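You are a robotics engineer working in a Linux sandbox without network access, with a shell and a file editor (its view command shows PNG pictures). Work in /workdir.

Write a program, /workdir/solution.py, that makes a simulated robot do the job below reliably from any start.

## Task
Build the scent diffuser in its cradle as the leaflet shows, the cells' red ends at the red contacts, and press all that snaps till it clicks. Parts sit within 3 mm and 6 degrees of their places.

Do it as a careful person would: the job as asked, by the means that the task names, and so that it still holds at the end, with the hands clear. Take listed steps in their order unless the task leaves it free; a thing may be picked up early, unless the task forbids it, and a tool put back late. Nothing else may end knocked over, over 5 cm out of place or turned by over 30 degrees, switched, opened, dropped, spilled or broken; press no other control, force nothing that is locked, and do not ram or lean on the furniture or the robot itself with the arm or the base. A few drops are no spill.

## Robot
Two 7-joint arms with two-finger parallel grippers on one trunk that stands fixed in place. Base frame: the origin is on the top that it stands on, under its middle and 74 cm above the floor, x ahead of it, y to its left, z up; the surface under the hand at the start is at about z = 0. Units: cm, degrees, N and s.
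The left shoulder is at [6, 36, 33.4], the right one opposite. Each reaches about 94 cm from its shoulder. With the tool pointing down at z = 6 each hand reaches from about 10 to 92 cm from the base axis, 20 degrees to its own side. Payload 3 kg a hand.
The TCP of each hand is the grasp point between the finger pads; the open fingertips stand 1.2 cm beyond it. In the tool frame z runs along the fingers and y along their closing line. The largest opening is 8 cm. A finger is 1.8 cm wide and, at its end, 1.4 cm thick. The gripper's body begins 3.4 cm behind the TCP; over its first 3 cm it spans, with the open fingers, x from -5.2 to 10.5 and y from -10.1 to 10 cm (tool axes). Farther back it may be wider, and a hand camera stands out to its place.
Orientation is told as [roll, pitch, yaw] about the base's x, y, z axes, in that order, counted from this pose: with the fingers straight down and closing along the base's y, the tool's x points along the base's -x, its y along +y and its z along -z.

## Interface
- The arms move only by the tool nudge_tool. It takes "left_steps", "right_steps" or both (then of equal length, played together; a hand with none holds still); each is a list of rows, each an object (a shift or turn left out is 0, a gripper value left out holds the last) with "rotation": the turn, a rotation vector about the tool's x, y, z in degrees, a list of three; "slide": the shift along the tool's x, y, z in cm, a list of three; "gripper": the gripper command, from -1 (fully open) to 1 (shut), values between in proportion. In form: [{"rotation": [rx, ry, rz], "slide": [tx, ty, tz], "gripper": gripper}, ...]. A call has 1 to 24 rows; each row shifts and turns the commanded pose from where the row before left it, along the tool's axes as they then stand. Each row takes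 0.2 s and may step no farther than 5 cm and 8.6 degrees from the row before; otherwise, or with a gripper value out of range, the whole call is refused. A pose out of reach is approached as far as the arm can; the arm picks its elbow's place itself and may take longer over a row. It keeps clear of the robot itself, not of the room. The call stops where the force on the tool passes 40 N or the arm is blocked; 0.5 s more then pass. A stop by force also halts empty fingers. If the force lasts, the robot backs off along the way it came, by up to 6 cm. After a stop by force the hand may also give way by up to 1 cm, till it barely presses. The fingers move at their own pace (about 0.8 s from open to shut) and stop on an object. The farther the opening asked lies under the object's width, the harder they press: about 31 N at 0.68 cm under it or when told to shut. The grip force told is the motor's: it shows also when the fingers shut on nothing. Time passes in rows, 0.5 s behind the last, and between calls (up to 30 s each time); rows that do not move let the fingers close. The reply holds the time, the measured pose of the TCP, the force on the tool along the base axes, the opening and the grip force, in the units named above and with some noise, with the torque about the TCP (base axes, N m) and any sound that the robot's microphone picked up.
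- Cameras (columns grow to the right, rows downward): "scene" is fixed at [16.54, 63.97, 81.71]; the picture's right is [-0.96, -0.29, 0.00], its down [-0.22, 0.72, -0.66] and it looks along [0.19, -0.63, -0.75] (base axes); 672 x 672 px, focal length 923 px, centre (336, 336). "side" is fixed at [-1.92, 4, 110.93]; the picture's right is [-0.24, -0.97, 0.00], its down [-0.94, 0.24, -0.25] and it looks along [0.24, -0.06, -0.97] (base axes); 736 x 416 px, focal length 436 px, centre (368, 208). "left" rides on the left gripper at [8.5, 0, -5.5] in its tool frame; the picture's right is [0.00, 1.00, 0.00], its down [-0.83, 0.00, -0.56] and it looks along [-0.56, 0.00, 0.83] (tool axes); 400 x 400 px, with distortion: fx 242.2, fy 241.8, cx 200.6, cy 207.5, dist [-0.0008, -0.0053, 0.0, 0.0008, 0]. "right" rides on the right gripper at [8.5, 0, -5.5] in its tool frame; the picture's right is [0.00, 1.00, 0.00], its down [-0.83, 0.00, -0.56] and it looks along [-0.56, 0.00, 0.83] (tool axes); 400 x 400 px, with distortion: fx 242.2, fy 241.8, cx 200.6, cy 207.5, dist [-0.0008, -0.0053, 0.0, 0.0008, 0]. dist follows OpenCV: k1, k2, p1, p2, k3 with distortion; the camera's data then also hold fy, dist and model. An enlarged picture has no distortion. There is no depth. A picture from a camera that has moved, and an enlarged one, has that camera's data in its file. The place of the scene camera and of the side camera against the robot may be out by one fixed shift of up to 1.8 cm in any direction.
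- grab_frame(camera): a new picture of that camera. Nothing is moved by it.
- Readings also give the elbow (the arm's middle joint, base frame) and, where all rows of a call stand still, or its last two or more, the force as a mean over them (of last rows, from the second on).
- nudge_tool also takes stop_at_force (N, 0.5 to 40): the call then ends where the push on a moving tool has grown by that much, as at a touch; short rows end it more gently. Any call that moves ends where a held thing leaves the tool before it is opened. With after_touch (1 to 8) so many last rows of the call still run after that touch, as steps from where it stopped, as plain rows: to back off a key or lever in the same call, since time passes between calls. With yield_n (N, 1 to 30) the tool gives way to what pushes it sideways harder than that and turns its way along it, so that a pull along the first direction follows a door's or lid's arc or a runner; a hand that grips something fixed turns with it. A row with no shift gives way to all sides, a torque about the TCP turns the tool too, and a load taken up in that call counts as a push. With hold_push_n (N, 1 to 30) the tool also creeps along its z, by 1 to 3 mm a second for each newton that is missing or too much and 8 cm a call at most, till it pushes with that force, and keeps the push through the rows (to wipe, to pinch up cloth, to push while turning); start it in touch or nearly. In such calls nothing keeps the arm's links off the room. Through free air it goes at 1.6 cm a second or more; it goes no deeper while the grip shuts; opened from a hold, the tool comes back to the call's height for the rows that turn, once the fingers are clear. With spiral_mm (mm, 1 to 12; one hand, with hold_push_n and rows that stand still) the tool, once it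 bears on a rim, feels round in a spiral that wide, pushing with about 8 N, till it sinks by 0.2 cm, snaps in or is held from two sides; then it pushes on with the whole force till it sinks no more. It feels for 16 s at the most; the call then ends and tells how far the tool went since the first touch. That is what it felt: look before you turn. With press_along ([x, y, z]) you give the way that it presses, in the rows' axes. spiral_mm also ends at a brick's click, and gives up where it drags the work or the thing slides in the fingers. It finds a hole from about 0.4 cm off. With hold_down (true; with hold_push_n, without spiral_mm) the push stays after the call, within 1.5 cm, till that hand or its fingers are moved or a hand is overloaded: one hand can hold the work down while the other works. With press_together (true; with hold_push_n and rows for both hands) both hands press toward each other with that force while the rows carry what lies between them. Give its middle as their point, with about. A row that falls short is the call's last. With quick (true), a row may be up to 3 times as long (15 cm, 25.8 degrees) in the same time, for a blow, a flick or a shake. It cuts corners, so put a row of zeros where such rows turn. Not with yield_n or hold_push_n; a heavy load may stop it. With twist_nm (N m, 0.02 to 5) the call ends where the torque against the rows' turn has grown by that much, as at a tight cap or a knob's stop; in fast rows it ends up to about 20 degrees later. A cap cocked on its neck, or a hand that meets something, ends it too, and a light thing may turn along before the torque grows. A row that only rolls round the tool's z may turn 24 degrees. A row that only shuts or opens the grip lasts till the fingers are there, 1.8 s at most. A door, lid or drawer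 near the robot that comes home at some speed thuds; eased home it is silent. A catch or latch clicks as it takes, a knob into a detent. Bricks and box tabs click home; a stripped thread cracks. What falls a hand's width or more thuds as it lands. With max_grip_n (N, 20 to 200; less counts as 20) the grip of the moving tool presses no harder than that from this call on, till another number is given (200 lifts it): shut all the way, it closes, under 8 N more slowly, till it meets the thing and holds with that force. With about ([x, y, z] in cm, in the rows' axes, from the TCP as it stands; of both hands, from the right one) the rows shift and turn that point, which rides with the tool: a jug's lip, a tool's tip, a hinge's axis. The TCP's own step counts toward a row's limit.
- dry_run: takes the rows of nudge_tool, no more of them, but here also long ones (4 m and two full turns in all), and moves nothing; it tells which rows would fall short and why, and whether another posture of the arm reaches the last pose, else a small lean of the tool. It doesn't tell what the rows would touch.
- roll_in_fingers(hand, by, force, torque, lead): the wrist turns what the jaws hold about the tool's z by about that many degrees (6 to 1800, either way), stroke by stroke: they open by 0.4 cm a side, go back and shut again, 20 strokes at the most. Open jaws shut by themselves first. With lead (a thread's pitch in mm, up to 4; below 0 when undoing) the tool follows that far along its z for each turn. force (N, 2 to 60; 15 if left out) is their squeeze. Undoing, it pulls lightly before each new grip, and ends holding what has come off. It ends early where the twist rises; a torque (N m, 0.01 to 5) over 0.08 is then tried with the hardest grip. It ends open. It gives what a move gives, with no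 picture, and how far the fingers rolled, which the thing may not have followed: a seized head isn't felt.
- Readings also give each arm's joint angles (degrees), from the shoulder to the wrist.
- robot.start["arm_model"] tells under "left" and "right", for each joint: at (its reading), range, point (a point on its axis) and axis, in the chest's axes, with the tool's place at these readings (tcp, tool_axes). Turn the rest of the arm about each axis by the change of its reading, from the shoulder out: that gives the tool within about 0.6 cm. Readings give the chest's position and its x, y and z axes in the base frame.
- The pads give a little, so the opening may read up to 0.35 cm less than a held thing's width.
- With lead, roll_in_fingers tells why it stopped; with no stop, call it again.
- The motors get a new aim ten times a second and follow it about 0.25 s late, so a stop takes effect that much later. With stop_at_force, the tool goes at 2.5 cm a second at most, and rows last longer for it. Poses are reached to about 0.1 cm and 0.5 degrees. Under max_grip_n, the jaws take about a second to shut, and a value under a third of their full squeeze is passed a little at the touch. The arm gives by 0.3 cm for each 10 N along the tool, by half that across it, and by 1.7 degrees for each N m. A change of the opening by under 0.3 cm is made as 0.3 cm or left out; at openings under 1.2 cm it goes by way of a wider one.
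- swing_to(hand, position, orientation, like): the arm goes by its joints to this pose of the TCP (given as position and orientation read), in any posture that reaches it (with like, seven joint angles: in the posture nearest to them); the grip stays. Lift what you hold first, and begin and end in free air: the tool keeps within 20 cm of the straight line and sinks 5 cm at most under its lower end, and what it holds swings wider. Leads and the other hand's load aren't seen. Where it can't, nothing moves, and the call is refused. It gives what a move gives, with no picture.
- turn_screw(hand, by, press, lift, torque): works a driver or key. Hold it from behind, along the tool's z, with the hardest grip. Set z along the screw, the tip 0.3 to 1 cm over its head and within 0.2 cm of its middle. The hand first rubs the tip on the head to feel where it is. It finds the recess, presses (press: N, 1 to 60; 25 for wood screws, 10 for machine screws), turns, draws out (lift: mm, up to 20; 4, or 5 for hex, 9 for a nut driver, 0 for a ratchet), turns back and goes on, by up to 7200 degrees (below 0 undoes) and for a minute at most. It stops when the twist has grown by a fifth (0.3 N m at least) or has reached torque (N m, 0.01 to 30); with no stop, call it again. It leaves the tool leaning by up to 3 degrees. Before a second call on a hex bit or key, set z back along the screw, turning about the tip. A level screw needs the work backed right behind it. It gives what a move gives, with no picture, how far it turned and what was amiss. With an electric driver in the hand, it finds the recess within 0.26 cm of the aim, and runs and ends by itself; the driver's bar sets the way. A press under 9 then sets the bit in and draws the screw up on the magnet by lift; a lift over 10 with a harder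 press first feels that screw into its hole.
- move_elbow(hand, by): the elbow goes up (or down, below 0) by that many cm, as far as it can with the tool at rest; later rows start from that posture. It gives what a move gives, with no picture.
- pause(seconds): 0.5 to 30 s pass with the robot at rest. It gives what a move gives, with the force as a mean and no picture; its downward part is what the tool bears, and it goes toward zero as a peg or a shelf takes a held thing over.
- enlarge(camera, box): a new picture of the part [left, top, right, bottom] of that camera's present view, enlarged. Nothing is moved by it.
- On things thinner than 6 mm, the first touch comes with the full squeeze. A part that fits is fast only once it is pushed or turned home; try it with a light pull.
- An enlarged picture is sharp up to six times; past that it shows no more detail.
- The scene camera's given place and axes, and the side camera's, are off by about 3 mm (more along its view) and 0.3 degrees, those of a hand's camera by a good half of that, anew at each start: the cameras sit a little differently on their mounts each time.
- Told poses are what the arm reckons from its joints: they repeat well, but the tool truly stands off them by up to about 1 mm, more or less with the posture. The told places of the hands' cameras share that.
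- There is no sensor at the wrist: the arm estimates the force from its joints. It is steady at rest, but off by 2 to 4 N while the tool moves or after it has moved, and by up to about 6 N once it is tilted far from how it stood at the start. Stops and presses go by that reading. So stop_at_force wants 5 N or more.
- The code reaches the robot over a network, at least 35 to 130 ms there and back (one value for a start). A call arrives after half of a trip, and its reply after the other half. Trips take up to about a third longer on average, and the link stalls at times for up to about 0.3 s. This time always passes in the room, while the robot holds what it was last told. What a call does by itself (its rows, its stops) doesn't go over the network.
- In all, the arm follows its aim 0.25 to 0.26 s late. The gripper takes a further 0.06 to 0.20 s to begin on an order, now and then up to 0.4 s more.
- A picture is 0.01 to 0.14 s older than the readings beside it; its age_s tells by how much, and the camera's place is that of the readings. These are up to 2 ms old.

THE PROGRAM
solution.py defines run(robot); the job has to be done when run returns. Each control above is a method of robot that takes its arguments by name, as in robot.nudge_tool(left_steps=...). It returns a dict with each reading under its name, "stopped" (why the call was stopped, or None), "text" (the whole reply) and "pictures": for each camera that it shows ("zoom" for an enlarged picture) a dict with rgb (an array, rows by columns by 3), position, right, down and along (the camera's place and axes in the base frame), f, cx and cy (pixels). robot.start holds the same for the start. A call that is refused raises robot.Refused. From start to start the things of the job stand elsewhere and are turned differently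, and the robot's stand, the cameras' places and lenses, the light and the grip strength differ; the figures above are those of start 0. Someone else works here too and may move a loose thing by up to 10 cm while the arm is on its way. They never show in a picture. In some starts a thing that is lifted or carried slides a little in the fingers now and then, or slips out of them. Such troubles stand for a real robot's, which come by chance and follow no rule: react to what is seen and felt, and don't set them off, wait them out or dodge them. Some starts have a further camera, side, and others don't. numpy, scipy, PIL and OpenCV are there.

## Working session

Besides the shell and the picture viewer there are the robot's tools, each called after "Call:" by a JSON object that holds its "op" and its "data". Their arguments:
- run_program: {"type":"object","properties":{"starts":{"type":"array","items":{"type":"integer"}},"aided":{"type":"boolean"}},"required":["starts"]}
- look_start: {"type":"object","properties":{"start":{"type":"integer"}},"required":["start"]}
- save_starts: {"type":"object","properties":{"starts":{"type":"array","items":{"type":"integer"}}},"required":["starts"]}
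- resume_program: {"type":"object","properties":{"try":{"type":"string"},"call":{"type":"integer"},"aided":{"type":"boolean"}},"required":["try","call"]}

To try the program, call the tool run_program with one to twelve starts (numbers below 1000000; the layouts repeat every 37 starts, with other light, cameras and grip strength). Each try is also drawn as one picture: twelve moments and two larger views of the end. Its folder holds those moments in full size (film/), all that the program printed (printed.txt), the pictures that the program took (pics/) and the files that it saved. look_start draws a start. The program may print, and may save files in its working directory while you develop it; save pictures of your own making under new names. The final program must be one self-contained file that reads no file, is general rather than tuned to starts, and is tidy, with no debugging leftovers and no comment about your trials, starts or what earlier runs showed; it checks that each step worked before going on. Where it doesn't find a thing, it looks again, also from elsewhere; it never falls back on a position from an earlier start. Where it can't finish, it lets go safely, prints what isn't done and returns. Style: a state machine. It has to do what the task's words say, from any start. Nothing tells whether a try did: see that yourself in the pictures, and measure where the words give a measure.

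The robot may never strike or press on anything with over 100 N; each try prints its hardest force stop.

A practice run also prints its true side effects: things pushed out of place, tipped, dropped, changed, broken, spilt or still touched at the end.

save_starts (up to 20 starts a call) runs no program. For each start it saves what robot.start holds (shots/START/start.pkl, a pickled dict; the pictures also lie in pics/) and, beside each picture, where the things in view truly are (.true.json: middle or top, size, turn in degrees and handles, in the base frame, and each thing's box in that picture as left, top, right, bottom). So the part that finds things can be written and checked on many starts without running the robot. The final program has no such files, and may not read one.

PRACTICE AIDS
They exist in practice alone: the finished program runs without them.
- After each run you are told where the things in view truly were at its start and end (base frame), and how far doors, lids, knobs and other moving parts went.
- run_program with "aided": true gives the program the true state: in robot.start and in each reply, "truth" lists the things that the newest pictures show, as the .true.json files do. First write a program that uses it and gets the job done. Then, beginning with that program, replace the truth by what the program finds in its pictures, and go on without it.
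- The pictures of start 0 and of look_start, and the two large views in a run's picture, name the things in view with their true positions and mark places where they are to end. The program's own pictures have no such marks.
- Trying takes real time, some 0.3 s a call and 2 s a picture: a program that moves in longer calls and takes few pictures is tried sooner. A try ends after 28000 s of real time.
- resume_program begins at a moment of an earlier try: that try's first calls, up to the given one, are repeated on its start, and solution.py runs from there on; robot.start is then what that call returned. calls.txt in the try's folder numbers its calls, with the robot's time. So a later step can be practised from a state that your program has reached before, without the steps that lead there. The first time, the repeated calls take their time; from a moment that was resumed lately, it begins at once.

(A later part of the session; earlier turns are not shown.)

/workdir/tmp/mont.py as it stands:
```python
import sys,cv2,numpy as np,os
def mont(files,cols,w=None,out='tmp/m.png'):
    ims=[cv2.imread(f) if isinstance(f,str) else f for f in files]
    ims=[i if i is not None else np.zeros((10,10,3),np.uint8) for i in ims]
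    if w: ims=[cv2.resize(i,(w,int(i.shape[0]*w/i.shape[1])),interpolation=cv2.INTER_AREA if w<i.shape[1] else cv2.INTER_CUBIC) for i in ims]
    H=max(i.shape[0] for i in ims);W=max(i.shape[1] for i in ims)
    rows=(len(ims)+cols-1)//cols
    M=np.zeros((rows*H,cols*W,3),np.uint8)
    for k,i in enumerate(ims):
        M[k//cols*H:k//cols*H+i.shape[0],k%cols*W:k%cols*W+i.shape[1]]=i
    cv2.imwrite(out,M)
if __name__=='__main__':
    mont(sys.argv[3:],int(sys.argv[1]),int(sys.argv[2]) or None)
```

View /workdir/tmp/m1.png

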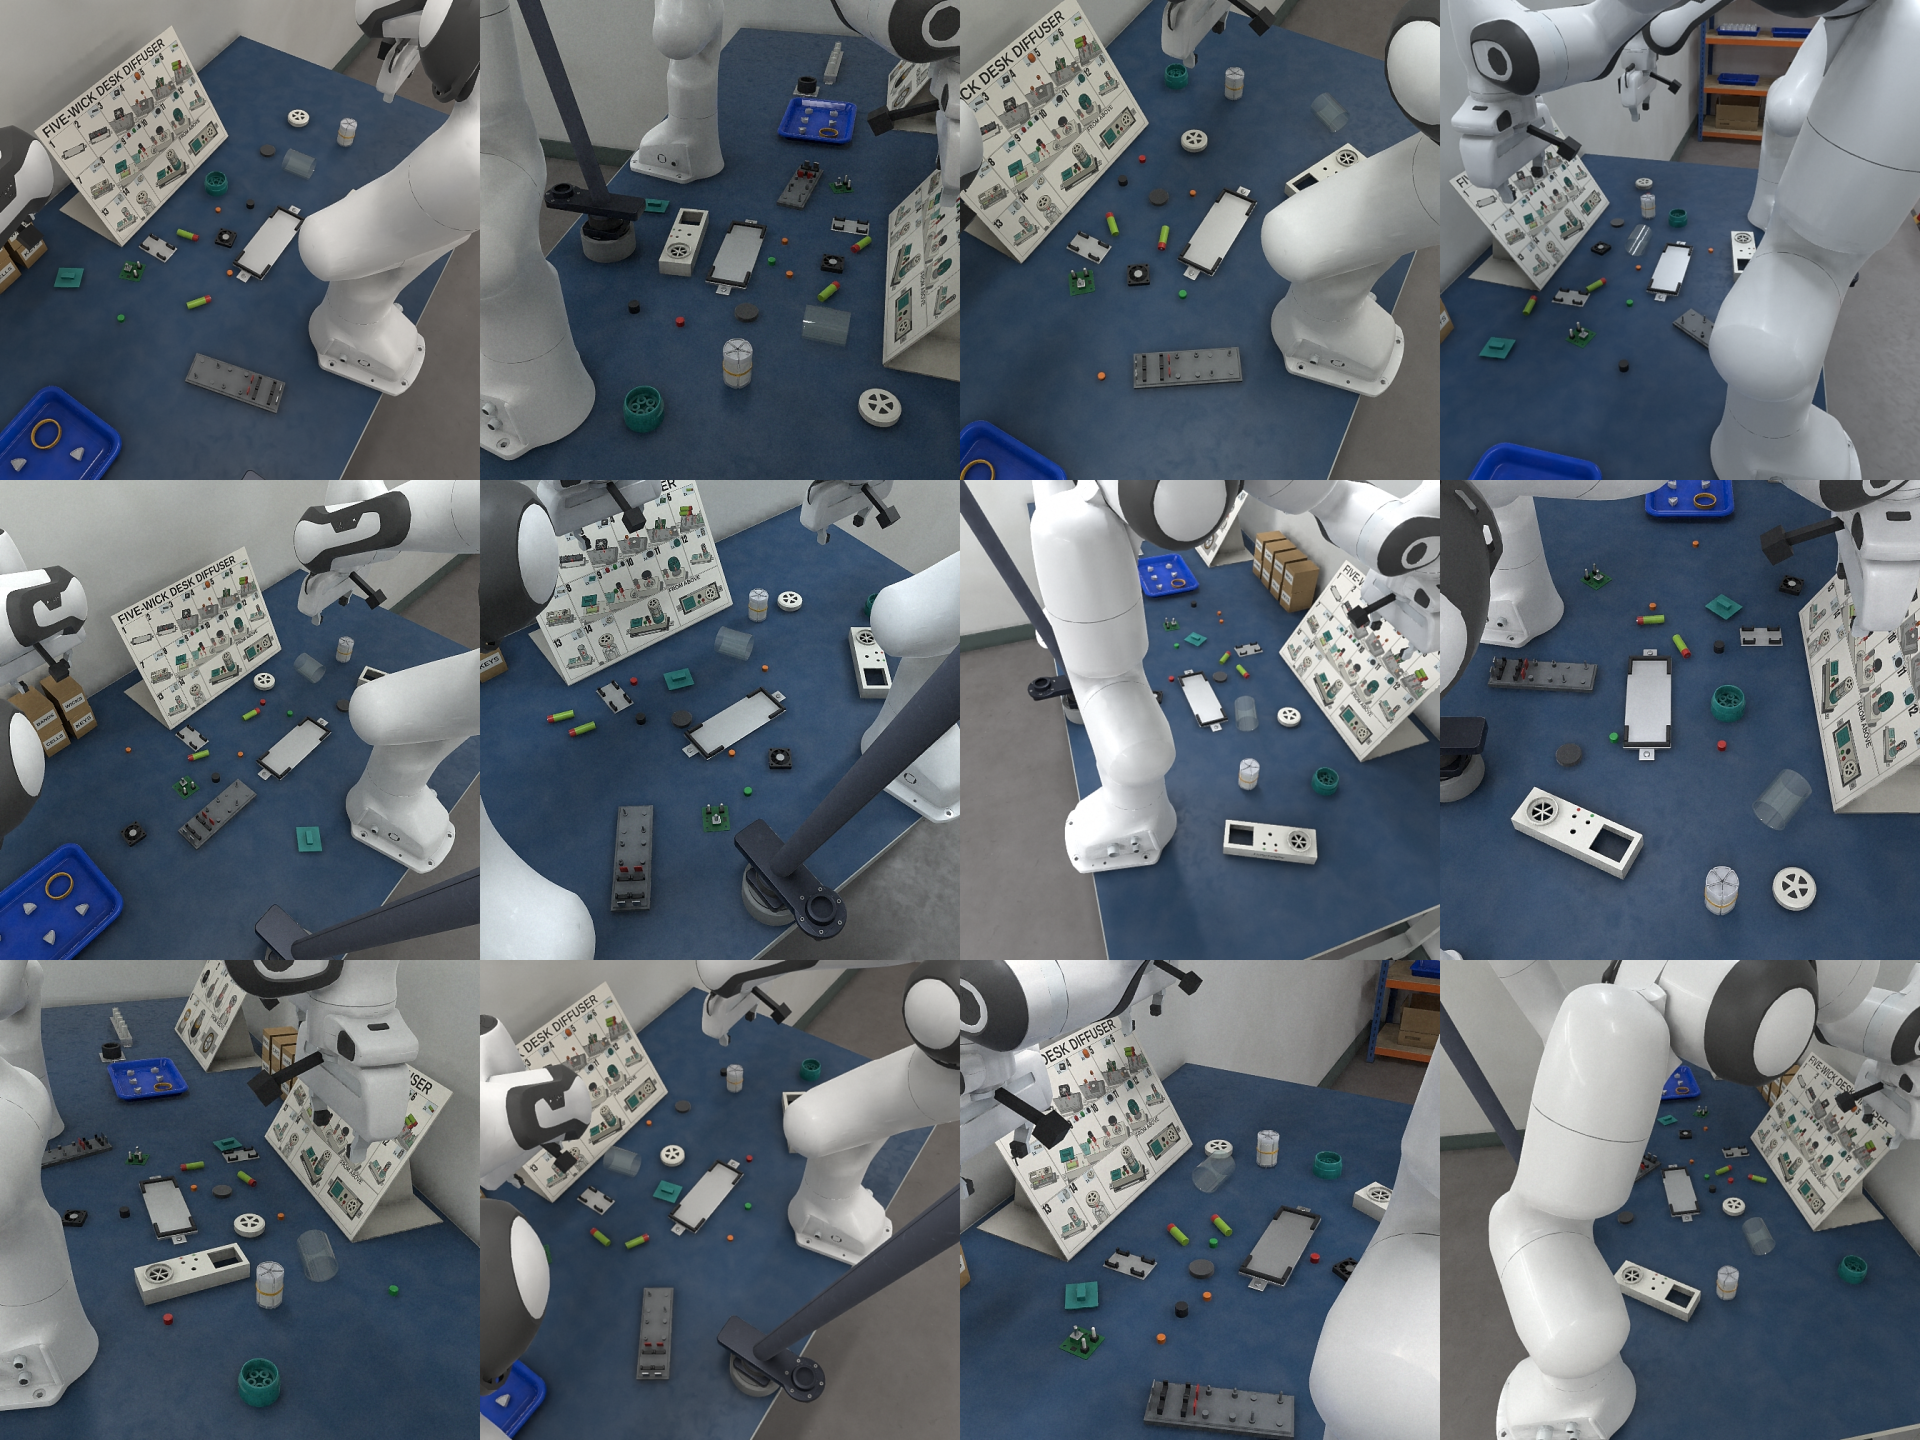

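View /workdir/tmp/m.png

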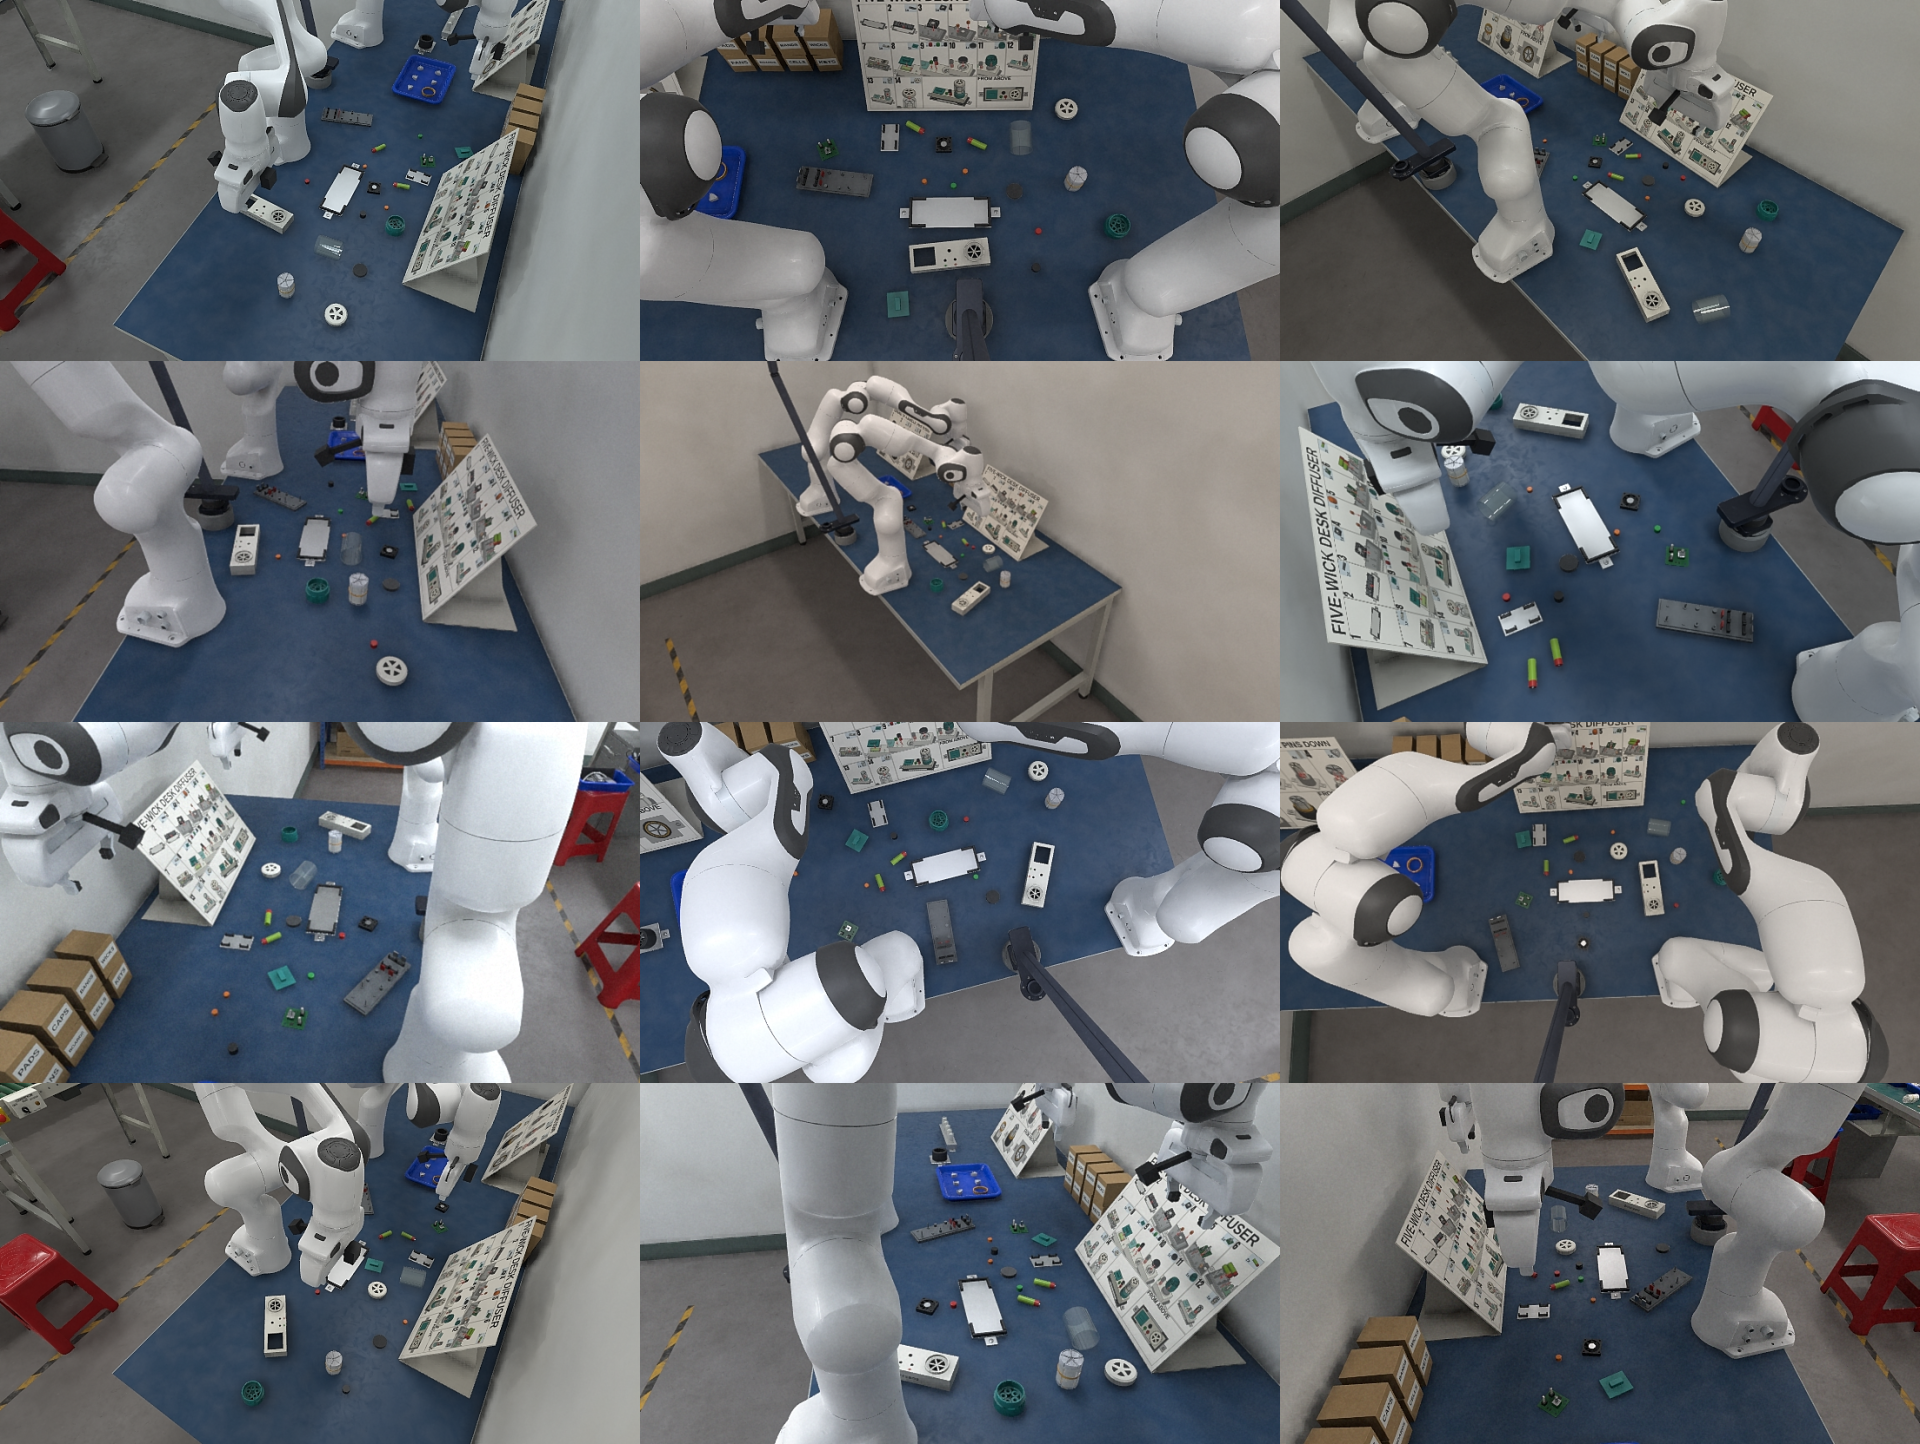

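```bash
cd /workdir; cat > solution.py <<'E'
import numpy as np, cv2, os, time
from scipy.spatial.transform import Rotation as Rot
R0=np.diag([-1.,1,-1])
def rmat(o): return Rot.from_euler('xyz',o,degrees=True).as_matrix()@R0
def run(robot):
    print(os.getcwd(), os.listdir('.'), os.path.exists('/workdir/tmp/mont.py'))
    s=robot.start
    print(s.get('truth'))
    t=time.time()
    r=robot.swing_to(hand='left',position=[48,4,28],orientation=[0,-15,0])
    print(r['text'],time.time()-t)
    t=time.time()
    r=robot.grab_frame(camera='left')
    print(r['text'],time.time()-t,r.keys())
    for b in ([0,0,200,200],[200,0,400,200],[0,100,200,300],[200,100,400,300],[100,100,300,300],[150,150,216,216]):
        t=time.time()
        r=robot.enlarge(camera='left',box=b)
        print(r['text'],time.time()-t,{k:(v if k!='rgb' else v.shape) for k,v in r['pictures']['zoom'].items()})
    t=time.time()
    r=robot.nudge_tool(left_steps=[{'slide':[0,0,-1]}])
    print(r['text'],time.time()-t,r.keys(),r['pictures'].keys())
    r=robot.dry_run(left_steps=[{'slide':[0,0,-1]},{'slide':[-100,0,-1]}])
    print(r)
E
```

```text
(no output)
```

Call:
{"op": "run_program", "data": {"starts": [0], "aided": true}}

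```text
start 0: the program ran to its end; ended at 3 s after 10 calls; force stops 0; side effects: none; picture: runs/003_start0/film.png
truly, at the start (base frame, cm): diffuser chassis middle [15.5, 13.9, 1.6], turned 118.0 degrees; small fan middle [48.7, 0.5, 0.5], turned 138.0 degrees; circuit board middle [31.3, 12.1, 1.4], turned -80.0 degrees; filter pad middle [10.3, -16.5, 0.5], turned -90.0 degrees; scented tube bundle middle [47.0, -35.9, 3.4], turned 119.0 degrees; fan retainer middle [42.5, -5.5, 0.5], turned -101.0 degrees; fan retainer middle [53.1, 12.9, 0.5], turned -128.0 degrees; battery cell middle [43.0, 8.9, 0.7], turned 102.0 degrees; battery cell middle [42.7, 16.8, 0.7], turned 81.0 degrees; diffuser cover middle [30.3, -39.5, 1.7], turned 75.0 degrees; battery hatch middle [53.3, 27.6, 0.8], turned -177.0 degrees; speed knob middle [47.1, -11.5, 0.8], turned -176.0 degrees; green key cap middle [51.7, 18.9, 0.6], turned -67.0 degrees; red key cap middle [36.6, -0.7, 0.6], turned 150.0 degrees; turret cup middle [59.2, -31.3, 1.7], turned 145.0 degrees; clear sleeve middle [43.7, -20.0, 2.8], turned -44.0 degrees
truly, at the end (base frame, cm): diffuser chassis middle [15.5, 13.9, 1.6], turned 118.0 degrees; small fan middle [48.7, 0.5, 0.5], turned 138.0 degrees; circuit board middle [31.3, 12.1, 1.4], turned -80.0 degrees; filter pad middle [10.3, -16.5, 0.5], turned -90.0 degrees; scented tube bundle middle [47.0, -35.9, 3.4], turned 119.0 degrees; fan retainer middle [42.5, -5.5, 0.5], turned -101.0 degrees; fan retainer middle [53.1, 12.9, 0.5], turned -128.0 degrees; battery cell middle [43.0, 8.9, 0.7], turned 102.0 degrees; battery cell middle [42.7, 16.8, 0.7], turned 81.0 degrees; diffuser cover middle [30.3, -39.5, 1.7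], turned 75.0 degrees; battery hatch middle [53.3, 27.6, 0.8], turned -177.0 degrees; speed knob middle [47.1, -11.5, 0.8], turned -176.0 degrees; green key cap middle [51.7, 18.9, 0.6], turned -67.0 degrees; red key cap middle [36.6, -0.7, 0.6], turned 150.0 degrees; turret cup middle [59.2, -31.3, 1.7], turned 145.0 degrees; clear sleeve middle [43.7, -20.0, 2.8], turned -44.0 degrees
', 'pictures']) dict_keys([])
{'stopped': None, 'text': 'left hand would fall short: row 2 (row 2: the arm is stretched; short by 65.4 cm and 0.0 degrees; no clear posture reaches the last pose from here)', 'left hand would fall short': 'row 2 (row 2: the arm is stretched; short by 65.4 cm and 0.0 degrees; no clear posture reaches the last pose from here)', 'truth': [{'name': 'diffuser chassis', 'centre': [15.5, 13.9, 1.6], 'size': [17.6, 5.8, 3.1], 'yaw': 118.0, 'tilt': 0, 'foot_top_z': [0.0, 3.1]}, {'name': 'small fan', 'centre': [48.7, 0.5, 0.5], 'size': [4.0, 4.0, 1.0], 'yaw': 138.0, 'tilt': 0, 'foot_top_z': [0.0, 1.0]}, {'name': 'circuit board', 'centre': [31.3, 12.1, 1.4], 'size': [4.4, 4.6, 2.8], 'yaw': -80.0, 'tilt': 0, 'foot_top_z': [0.0, 2.8]}, {'name': 'filter pad', 'centre': [10.3, -16.5, 0.5], 'size': [4.0, 4.0, 0.9], 'yaw': -90.0, 'tilt': 0, 'foot_top_z': [0.0, 0.9]}, {'name': 'scented tube bundle', 'centre': [47.0, -35.9, 3.4], 'size': [4.0, 4.1, 6.8], 'yaw': 119.0, 'tilt': 180, 'foot_top_z': [0.0, 6.8]}, {'name': 'fan retainer', 'centre': [42.5, -5.5, 0.5], 'size': [1.2, 1.2, 0.9], 'yaw': -101.0, 'tilt': 0, 'foot_top_z': [0.0, 0.9]}, {'name': 'fan retainer', 'centre': [53.1, 12.9, 0.5], 'size': [1.2, 1.2, 0.9], 'yaw': -128.0, 'tilt': 0, 'foot_top_z': [0.0, 0.9]}, {'name': 'battery cell', 'centre': [43.0, 8.9, 0.7], 'size': [5.0, 1.4, 1.4], 'yaw': 102.0, 'tilt': 0, 'foot_top_z':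 [0.0, 1.4]}, {'name': 'battery cell', 'centre': [42.7, 16.8, 0.7], 'size': [5.0, 1.4, 1.4], 'yaw': 81.0, 'tilt': 0, 'foot_top_z': [0.0, 1.4]}, {'name': 'diffuser cover', 'centre': [30.3, -39.5, 1.7], 'size': [17.6, 5.8, 3.4], 'yaw': 75.0, 'tilt': 0, 'foot_top_z': [0.0, 3.4]}, {'name': 'battery hatch', 'centre': [53.3, 27.6, 0.8], 'size': [5.3, 4.7, 1.6], 'yaw': -177.0, 'tilt': 0, 'foot_top_z': [0.0, 1.6]}, {'name': 'speed knob', 'centre': [47.1, -11.5, 0.8], 'size': [1.9, 1.9, 1.5], 'yaw': -176.0, 'tilt': 0, 'foot_top_z': [0.0, 1.5]}, {'name': 'green key cap', 'centre': [51.7, 18.9, 0.6], 'size': [1.4, 1.4, 1.1], 'yaw': -67.0, 'tilt': 0, 'foot_top_z': [0.0, 1.1]}, {'name': 'red key cap', 'centre': [36.6, -0.7, 0.6], 'size': [1.4, 1.4, 1.1], 'yaw': 150.0, 'tilt': 0, 'foot_top_z': [0.0, 1.1]}, {'name': 'turret cup', 'centre': [59.2, -31.3, 1.7], 'size': [5.5, 5.5, 3.3], 'yaw': 145.0, 'tilt': 0, 'foot_top_z': [0.0, 3.3]}, {'name': 'clear sleeve', 'centre': [43.7, -20.0, 2.8], 'size': [5.6, 5.6, 6.8], 'yaw': -44.0, 'tilt': 90, 'foot_top_z': [0.0, 5.6]}], 'pictures': {}}
```

```bash
cd /workdir; ls -R runs/003_start0; cut -c1-400 runs/003_start0/printed.txt | grep -v -E "right_|chest|elbow" | head -70; cat runs/003_start0/calls.txt
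```

```text
runs/003_start0:
calls.txt
film
film.png
pics
printed.txt
solution.py

runs/003_start0/film:
00_0s.png
01_0s.png
02_0s.png
03_0s.png
04_0s.png
05_0s.png
06_3s.png
07_3s.png
08_3s.png
09_3s.png
10_3s.png
11_3s.png

runs/003_start0/pics:
000_left.json
000_left.png
000_right.json
000_right.png
000_scene.json
000_scene.png
000_side.json
000_side.png
002_left.json
002_left.png
003_zoom.json
003_zoom.png
004_zoom.json
004_zoom.png
005_zoom.json
005_zoom.png
006_zoom.json
006_zoom.png
007_zoom.json
007_zoom.png
008_zoom.json
008_zoom.png
/workdir/runs/003_start0 ['.link', 'solution.py', 'printed.txt', 'pics'] True
[{'name': 'diffuser chassis', 'centre': [15.5, 13.9, 1.6], 'size': [17.6, 5.8, 3.1], 'yaw': 118.0, 'tilt': 0, 'foot_top_z': [0.0, 3.1]}, {'name': 'small fan', 'centre': [48.7, 0.5, 0.5], 'size': [4.0, 4.0, 1.0], 'yaw': 138.0, 'tilt': 0, 'foot_top_z': [0.0, 1.0]}, {'name': 'circuit board', 'centre': [31.3, 12.1, 1.4], 'size': [4.4, 4.6, 2.8], 'yaw': -80.0, 'tilt': 0, 'foot_top_z': [0.0, 2.8]}, {'na
time_s: 1.5
left_position: [48.0, 3.97, 27.99]
left_orientation: [0.3, -14.9, -0.1]
left_wrist_force: [-0.9, 1.0, -0.4]
left_wrist_torque: [-0.16, -0.04, 0.09]
left_gripper_width: 8.01
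left_grasp_force: 0.0
left_joint angles: [22.9, -4.6, 16.1, 135.4, -13.4, 38.2, 48.8]
taken 0.5365221500396729 dict_keys(['stopped', 'text', 'taken', 'truth', 'pictures'])
1.97 times; it has an f, cx and cy of its own 0.43798327445983887 {'position': array([38.29,  3.9 , 31.04]), 'right': array([0.0015, 1.    , 0.0041]), 'down': array([ 0.6564, -0.0042,  0.7544]), 'along': array([ 0.7544,  0.0016, -0.6564]), 'f': 476.9, 'cx': 401.1, 'cy': 414.4, 'age_s': 0.071, 'rgb': (400, 400, 3)}
1.97 times; it has an f, cx and cy of its own 0.44881153106689453 {'position': array([38.29,  3.91, 31.04]), 'right': array([0.0018, 1.    , 0.0039]), 'down': array([ 0.6565, -0.0042,  0.7543]), 'along': array([ 0.7543,  0.0012, -0.6565]), 'f': 478.1, 'cx': 2.0, 'cy': 414.7, 'age_s': 0.071, 'rgb': (400, 400, 3)}
1.98 times; it has an f, cx and cy of its own 0.4057791233062744 {'position': array([38.3 ,  3.91, 31.04]), 'right': array([0.0019, 1.    , 0.0038]), 'down': array([ 0.6565, -0.0042,  0.7543]), 'along': array([ 0.7543,  0.0011, -0.6565]), 'f': 480.7, 'cx': 401.0, 'cy': 214.9, 'age_s': 0.091, 'rgb': (400, 400, 3)}
1.99 times; it has an f, cx and cy of its own 0.3831336498260498 {'position': array([38.3 ,  3.92, 31.05]), 'right': array([0.0018, 1.    , 0.0038]), 'down': array([ 0.6566, -0.0041,  0.7542]), 'along': array([ 0.7542,  0.0011, -0.6566]), 'f': 481.9, 'cx': 1.7, 'cy': 214.9, 'age_s': 0.068, 'rgb': (400, 400, 3)}
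1.99 times; it has an f, cx and cy of its own 0.41913700103759766 {'position': array([38.3 ,  3.93, 31.05]), 'right': array([0.0017, 1.    , 0.0038]), 'down': array([ 0.6566, -0.004 ,  0.7542]), 'along': array([ 0.7542,  0.0012, -0.6566]), 'f': 482.7, 'cx': 201.4, 'cy': 215.0, 'age_s': 0.078, 'rgb': (400, 400, 3)}
6.05 times; it has an f, cx and cy of its own 0.36060070991516113 {'position': array([38.3 ,  3.93, 31.05]), 'right': array([0.0017, 1.    , 0.0038]), 'down': array([ 0.6567, -0.004 ,  0.7542]), 'along': array([ 0.7542,  0.0012, -0.6567]), 'f': 1465.1, 'cx': 306.7, 'cy': 348.5, 'age_s': 0.068, 'rgb': (400, 400, 3)}
time_s: 3.0
left_position: [47.72, 3.97, 28.96]
left_orientation: [0.2, -14.8, -0.1]
left_wrist_force: [-0.7, 1.9, 0.1]
left_wrist_torque: [-0.29, 0.04, -0.04]
left_gripper_width: 8.01
left_grasp_force: 0.1
left_joint angles: [23.1, -5.8, 16.1, 135.3, -12.4, 39.5, 48.0]
left joints allow a turn about the tool's z of: [260.0, -70.0]
{'stopped': None, 'text': 'left hand would fall short: row 2 (row 2: the arm is stretched; short by 65.4 cm and 0.0 degrees; no clear posture reaches the last pose from here)', 'left hand would fall short': 'row 2 (row 2: the arm is stretched; short by 65.4 cm and 0.0 degrees; no clear posture reaches the last pose from here)', 'truth': [{'name': 'diffuser chassis', 'centre': [15.5, 13.9, 1.6], 's
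1 1.5 s swing_to
2 1.6 s grab_frame
3 1.7 s enlarge
4 1.8 s enlarge
5 1.9 s enlarge
6 2.0 s enlarge
7 2.1 s enlarge
8 2.2 s enlarge
9 3.0 s nudge_tool
10 3.1 s dry_run
```

View /workdir/runs/003_start0/film.png

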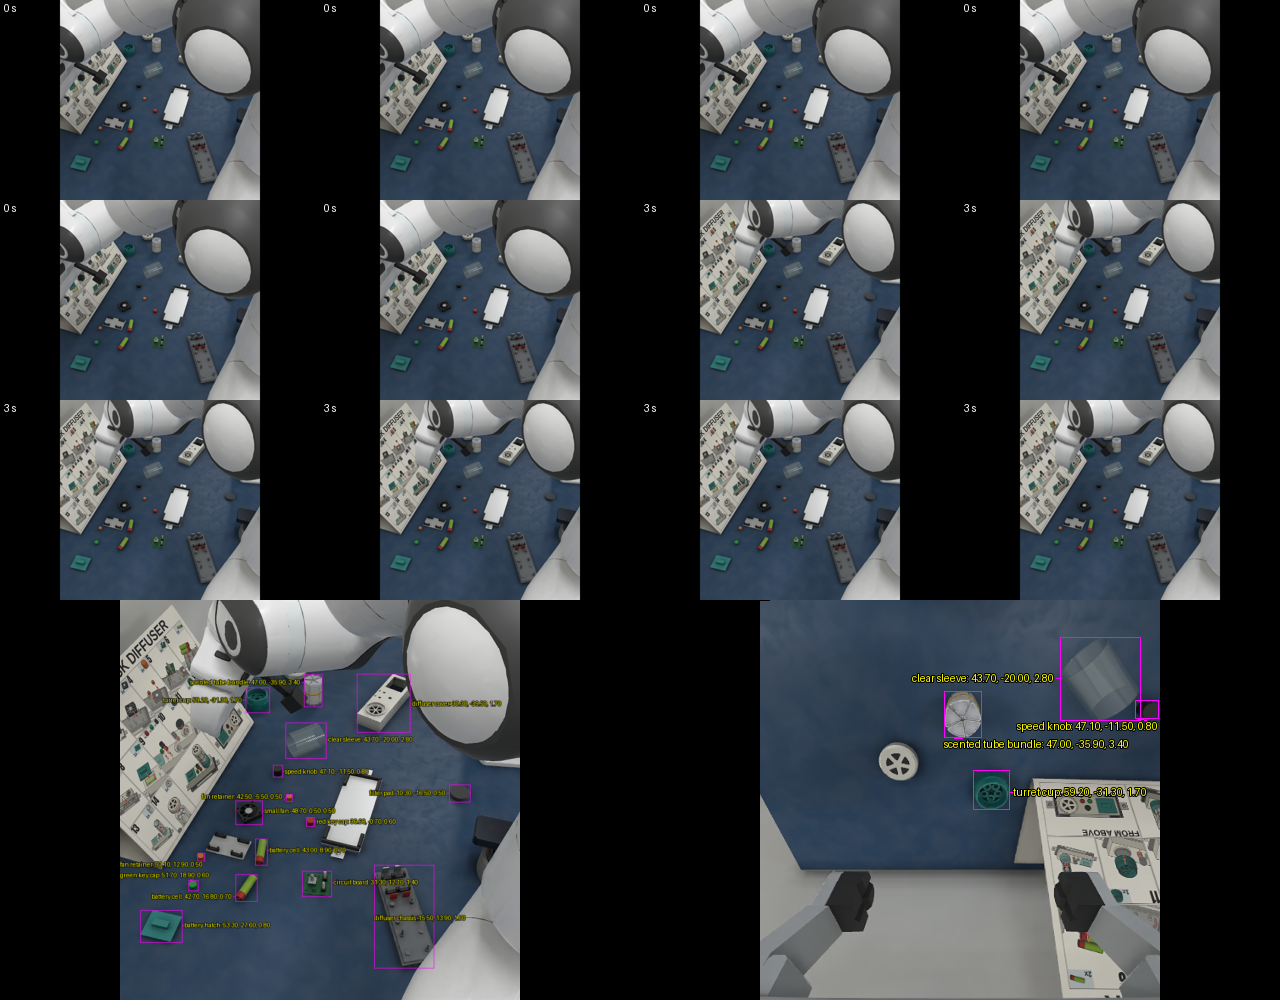

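```bash
cd /workdir; python3 tmp/mont.py 3 600 runs/003_start0/pics/00{2_left,3_zoom,4_zoom,5_zoom,6_zoom,8_zoom}.png
```

```text
(no output)
```

View /workdir/tmp/m.png

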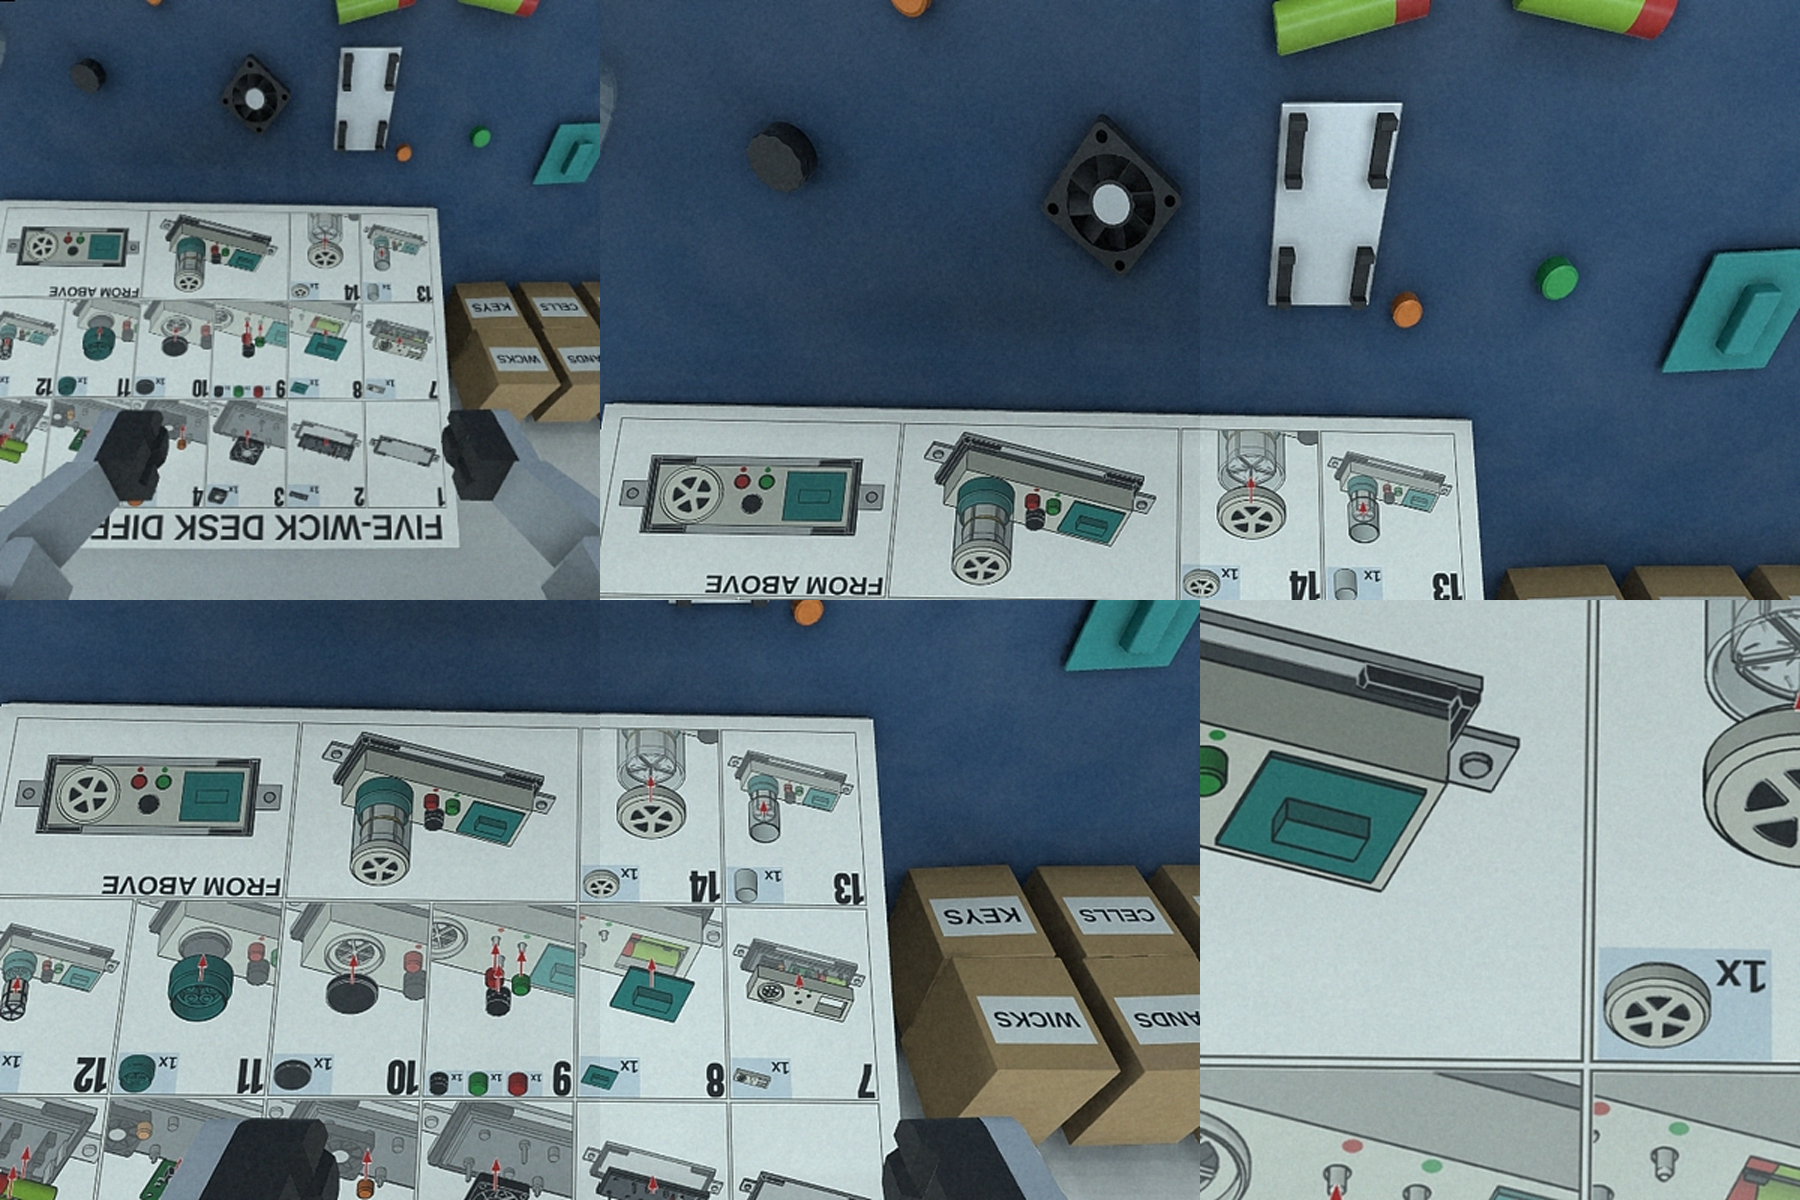

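```bash
cd /workdir; cat > solution.py <<'E'
import numpy as np, cv2, os, time
from scipy.spatial.transform import Rotation as Rot
def run(robot):
    r=robot.swing_to(hand='left',position=[52,-3,33],orientation=[0,-38,0])
    robot.pause(seconds=1)
    r=robot.grab_frame(camera='left')
    ims=[]
    for y in range(0,280,70):
        for x in range(0,400,67):
            x=min(x,330)
            ims.append(robot.enlarge(camera='left',box=[x,y,x+70,y+70])['pictures']['zoom'])
    c=r['pictures']['left']
    S=5.5
    out=np.zeros((int(280*S),int(400*S),3),np.uint8)
    for z in ims:
        k=c['f']*S/z['f']
        M=np.array([[k,0,c['cx']*S-k*z['cx']],[0,k,c['cy']*S-k*z['cy']]])
        w=cv2.warpAffine(z['rgb'],M,out.shape[1::-1],flags=cv2.INTER_CUBIC)
        m=cv2.warpAffine(np.ones((400,400),np.uint8),M,out.shape[1::-1],flags=cv2.INTER_NEAREST)
        out[m>0]=w[m>0]
    cv2.imwrite('leaf.png',out[::-1,::-1,::-1])
E
```

```text
(no output)
```

Call:
{"op": "run_program", "data": {"starts": [0], "aided": true}}

```text
start 0: the program ran to its end; ended at 7 s after 27 calls; force stops 0; side effects: none; picture: runs/004_start0/film.png
truly, at the start (base frame, cm): diffuser chassis middle [15.5, 13.9, 1.6], turned 118.0 degrees; small fan middle [48.7, 0.5, 0.5], turned 138.0 degrees; circuit board middle [31.3, 12.1, 1.4], turned -80.0 degrees; filter pad middle [10.3, -16.5, 0.5], turned -90.0 degrees; scented tube bundle middle [47.0, -35.9, 3.4], turned 119.0 degrees; fan retainer middle [42.5, -5.5, 0.5], turned -101.0 degrees; fan retainer middle [53.1, 12.9, 0.5], turned -128.0 degrees; battery cell middle [43.0, 8.9, 0.7], turned 102.0 degrees; battery cell middle [42.7, 16.8, 0.7], turned 81.0 degrees; diffuser cover middle [30.3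, -39.5, 1.7], turned 75.0 degrees; battery hatch middle [53.3, 27.6, 0.8], turned -177.0 degrees; speed knob middle [47.1, -11.5, 0.8], turned -176.0 degrees; green key cap middle [51.7, 18.9, 0.6], turned -67.0 degrees; red key cap middle [36.6, -0.7, 0.6], turned 150.0 degrees; turret cup middle [59.2, -31.3, 1.7], turned 145.0 degrees; clear sleeve middle [43.7, -20.0, 2.8], turned -44.0 degrees
truly, at the end (base frame, cm): diffuser chassis middle [15.5, 13.9, 1.6], turned 118.0 degrees; small fan middle [48.7, 0.5, 0.5], turned 138.0 degrees; circuit board middle [31.3, 12.1, 1.4], turned -80.0 degrees; filter pad middle [10.3, -16.5, 0.5], turned -90.0 degrees; scented tube bundle middle [47.0, -35.9, 3.4], turned 119.0 degrees; fan retainer middle [42.5, -5.5, 0.5], turned -101.0 degrees; fan retainer middle [53.1, 12.9, 0.5], turned -128.0 degrees; battery cell middle [43.0, 8.9, 0.7], turned 102.0 degrees; battery cell middle [42.7, 16.8, 0.7], turned 81.0 degrees; diffuser cover middle [30.3, -39.5, 1.7], turned 75.0 degrees; battery hatch middle [53.3, 27.6, 0.8], turned -177.0 degrees; speed knob middle [47.1, -11.5, 0.8], turned -176.0 degrees; green key cap middle [51.7, 18.9, 0.6], turned -67.0 degrees; red key cap middle [36.6, -0.7, 0.6], turned 150.0 degrees; turret cup middle [59.2, -31.3, 1.7], turned 145.0 degrees; clear sleeve middle [43.7, -20.0, 2.8], turned -44.0 degrees
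```

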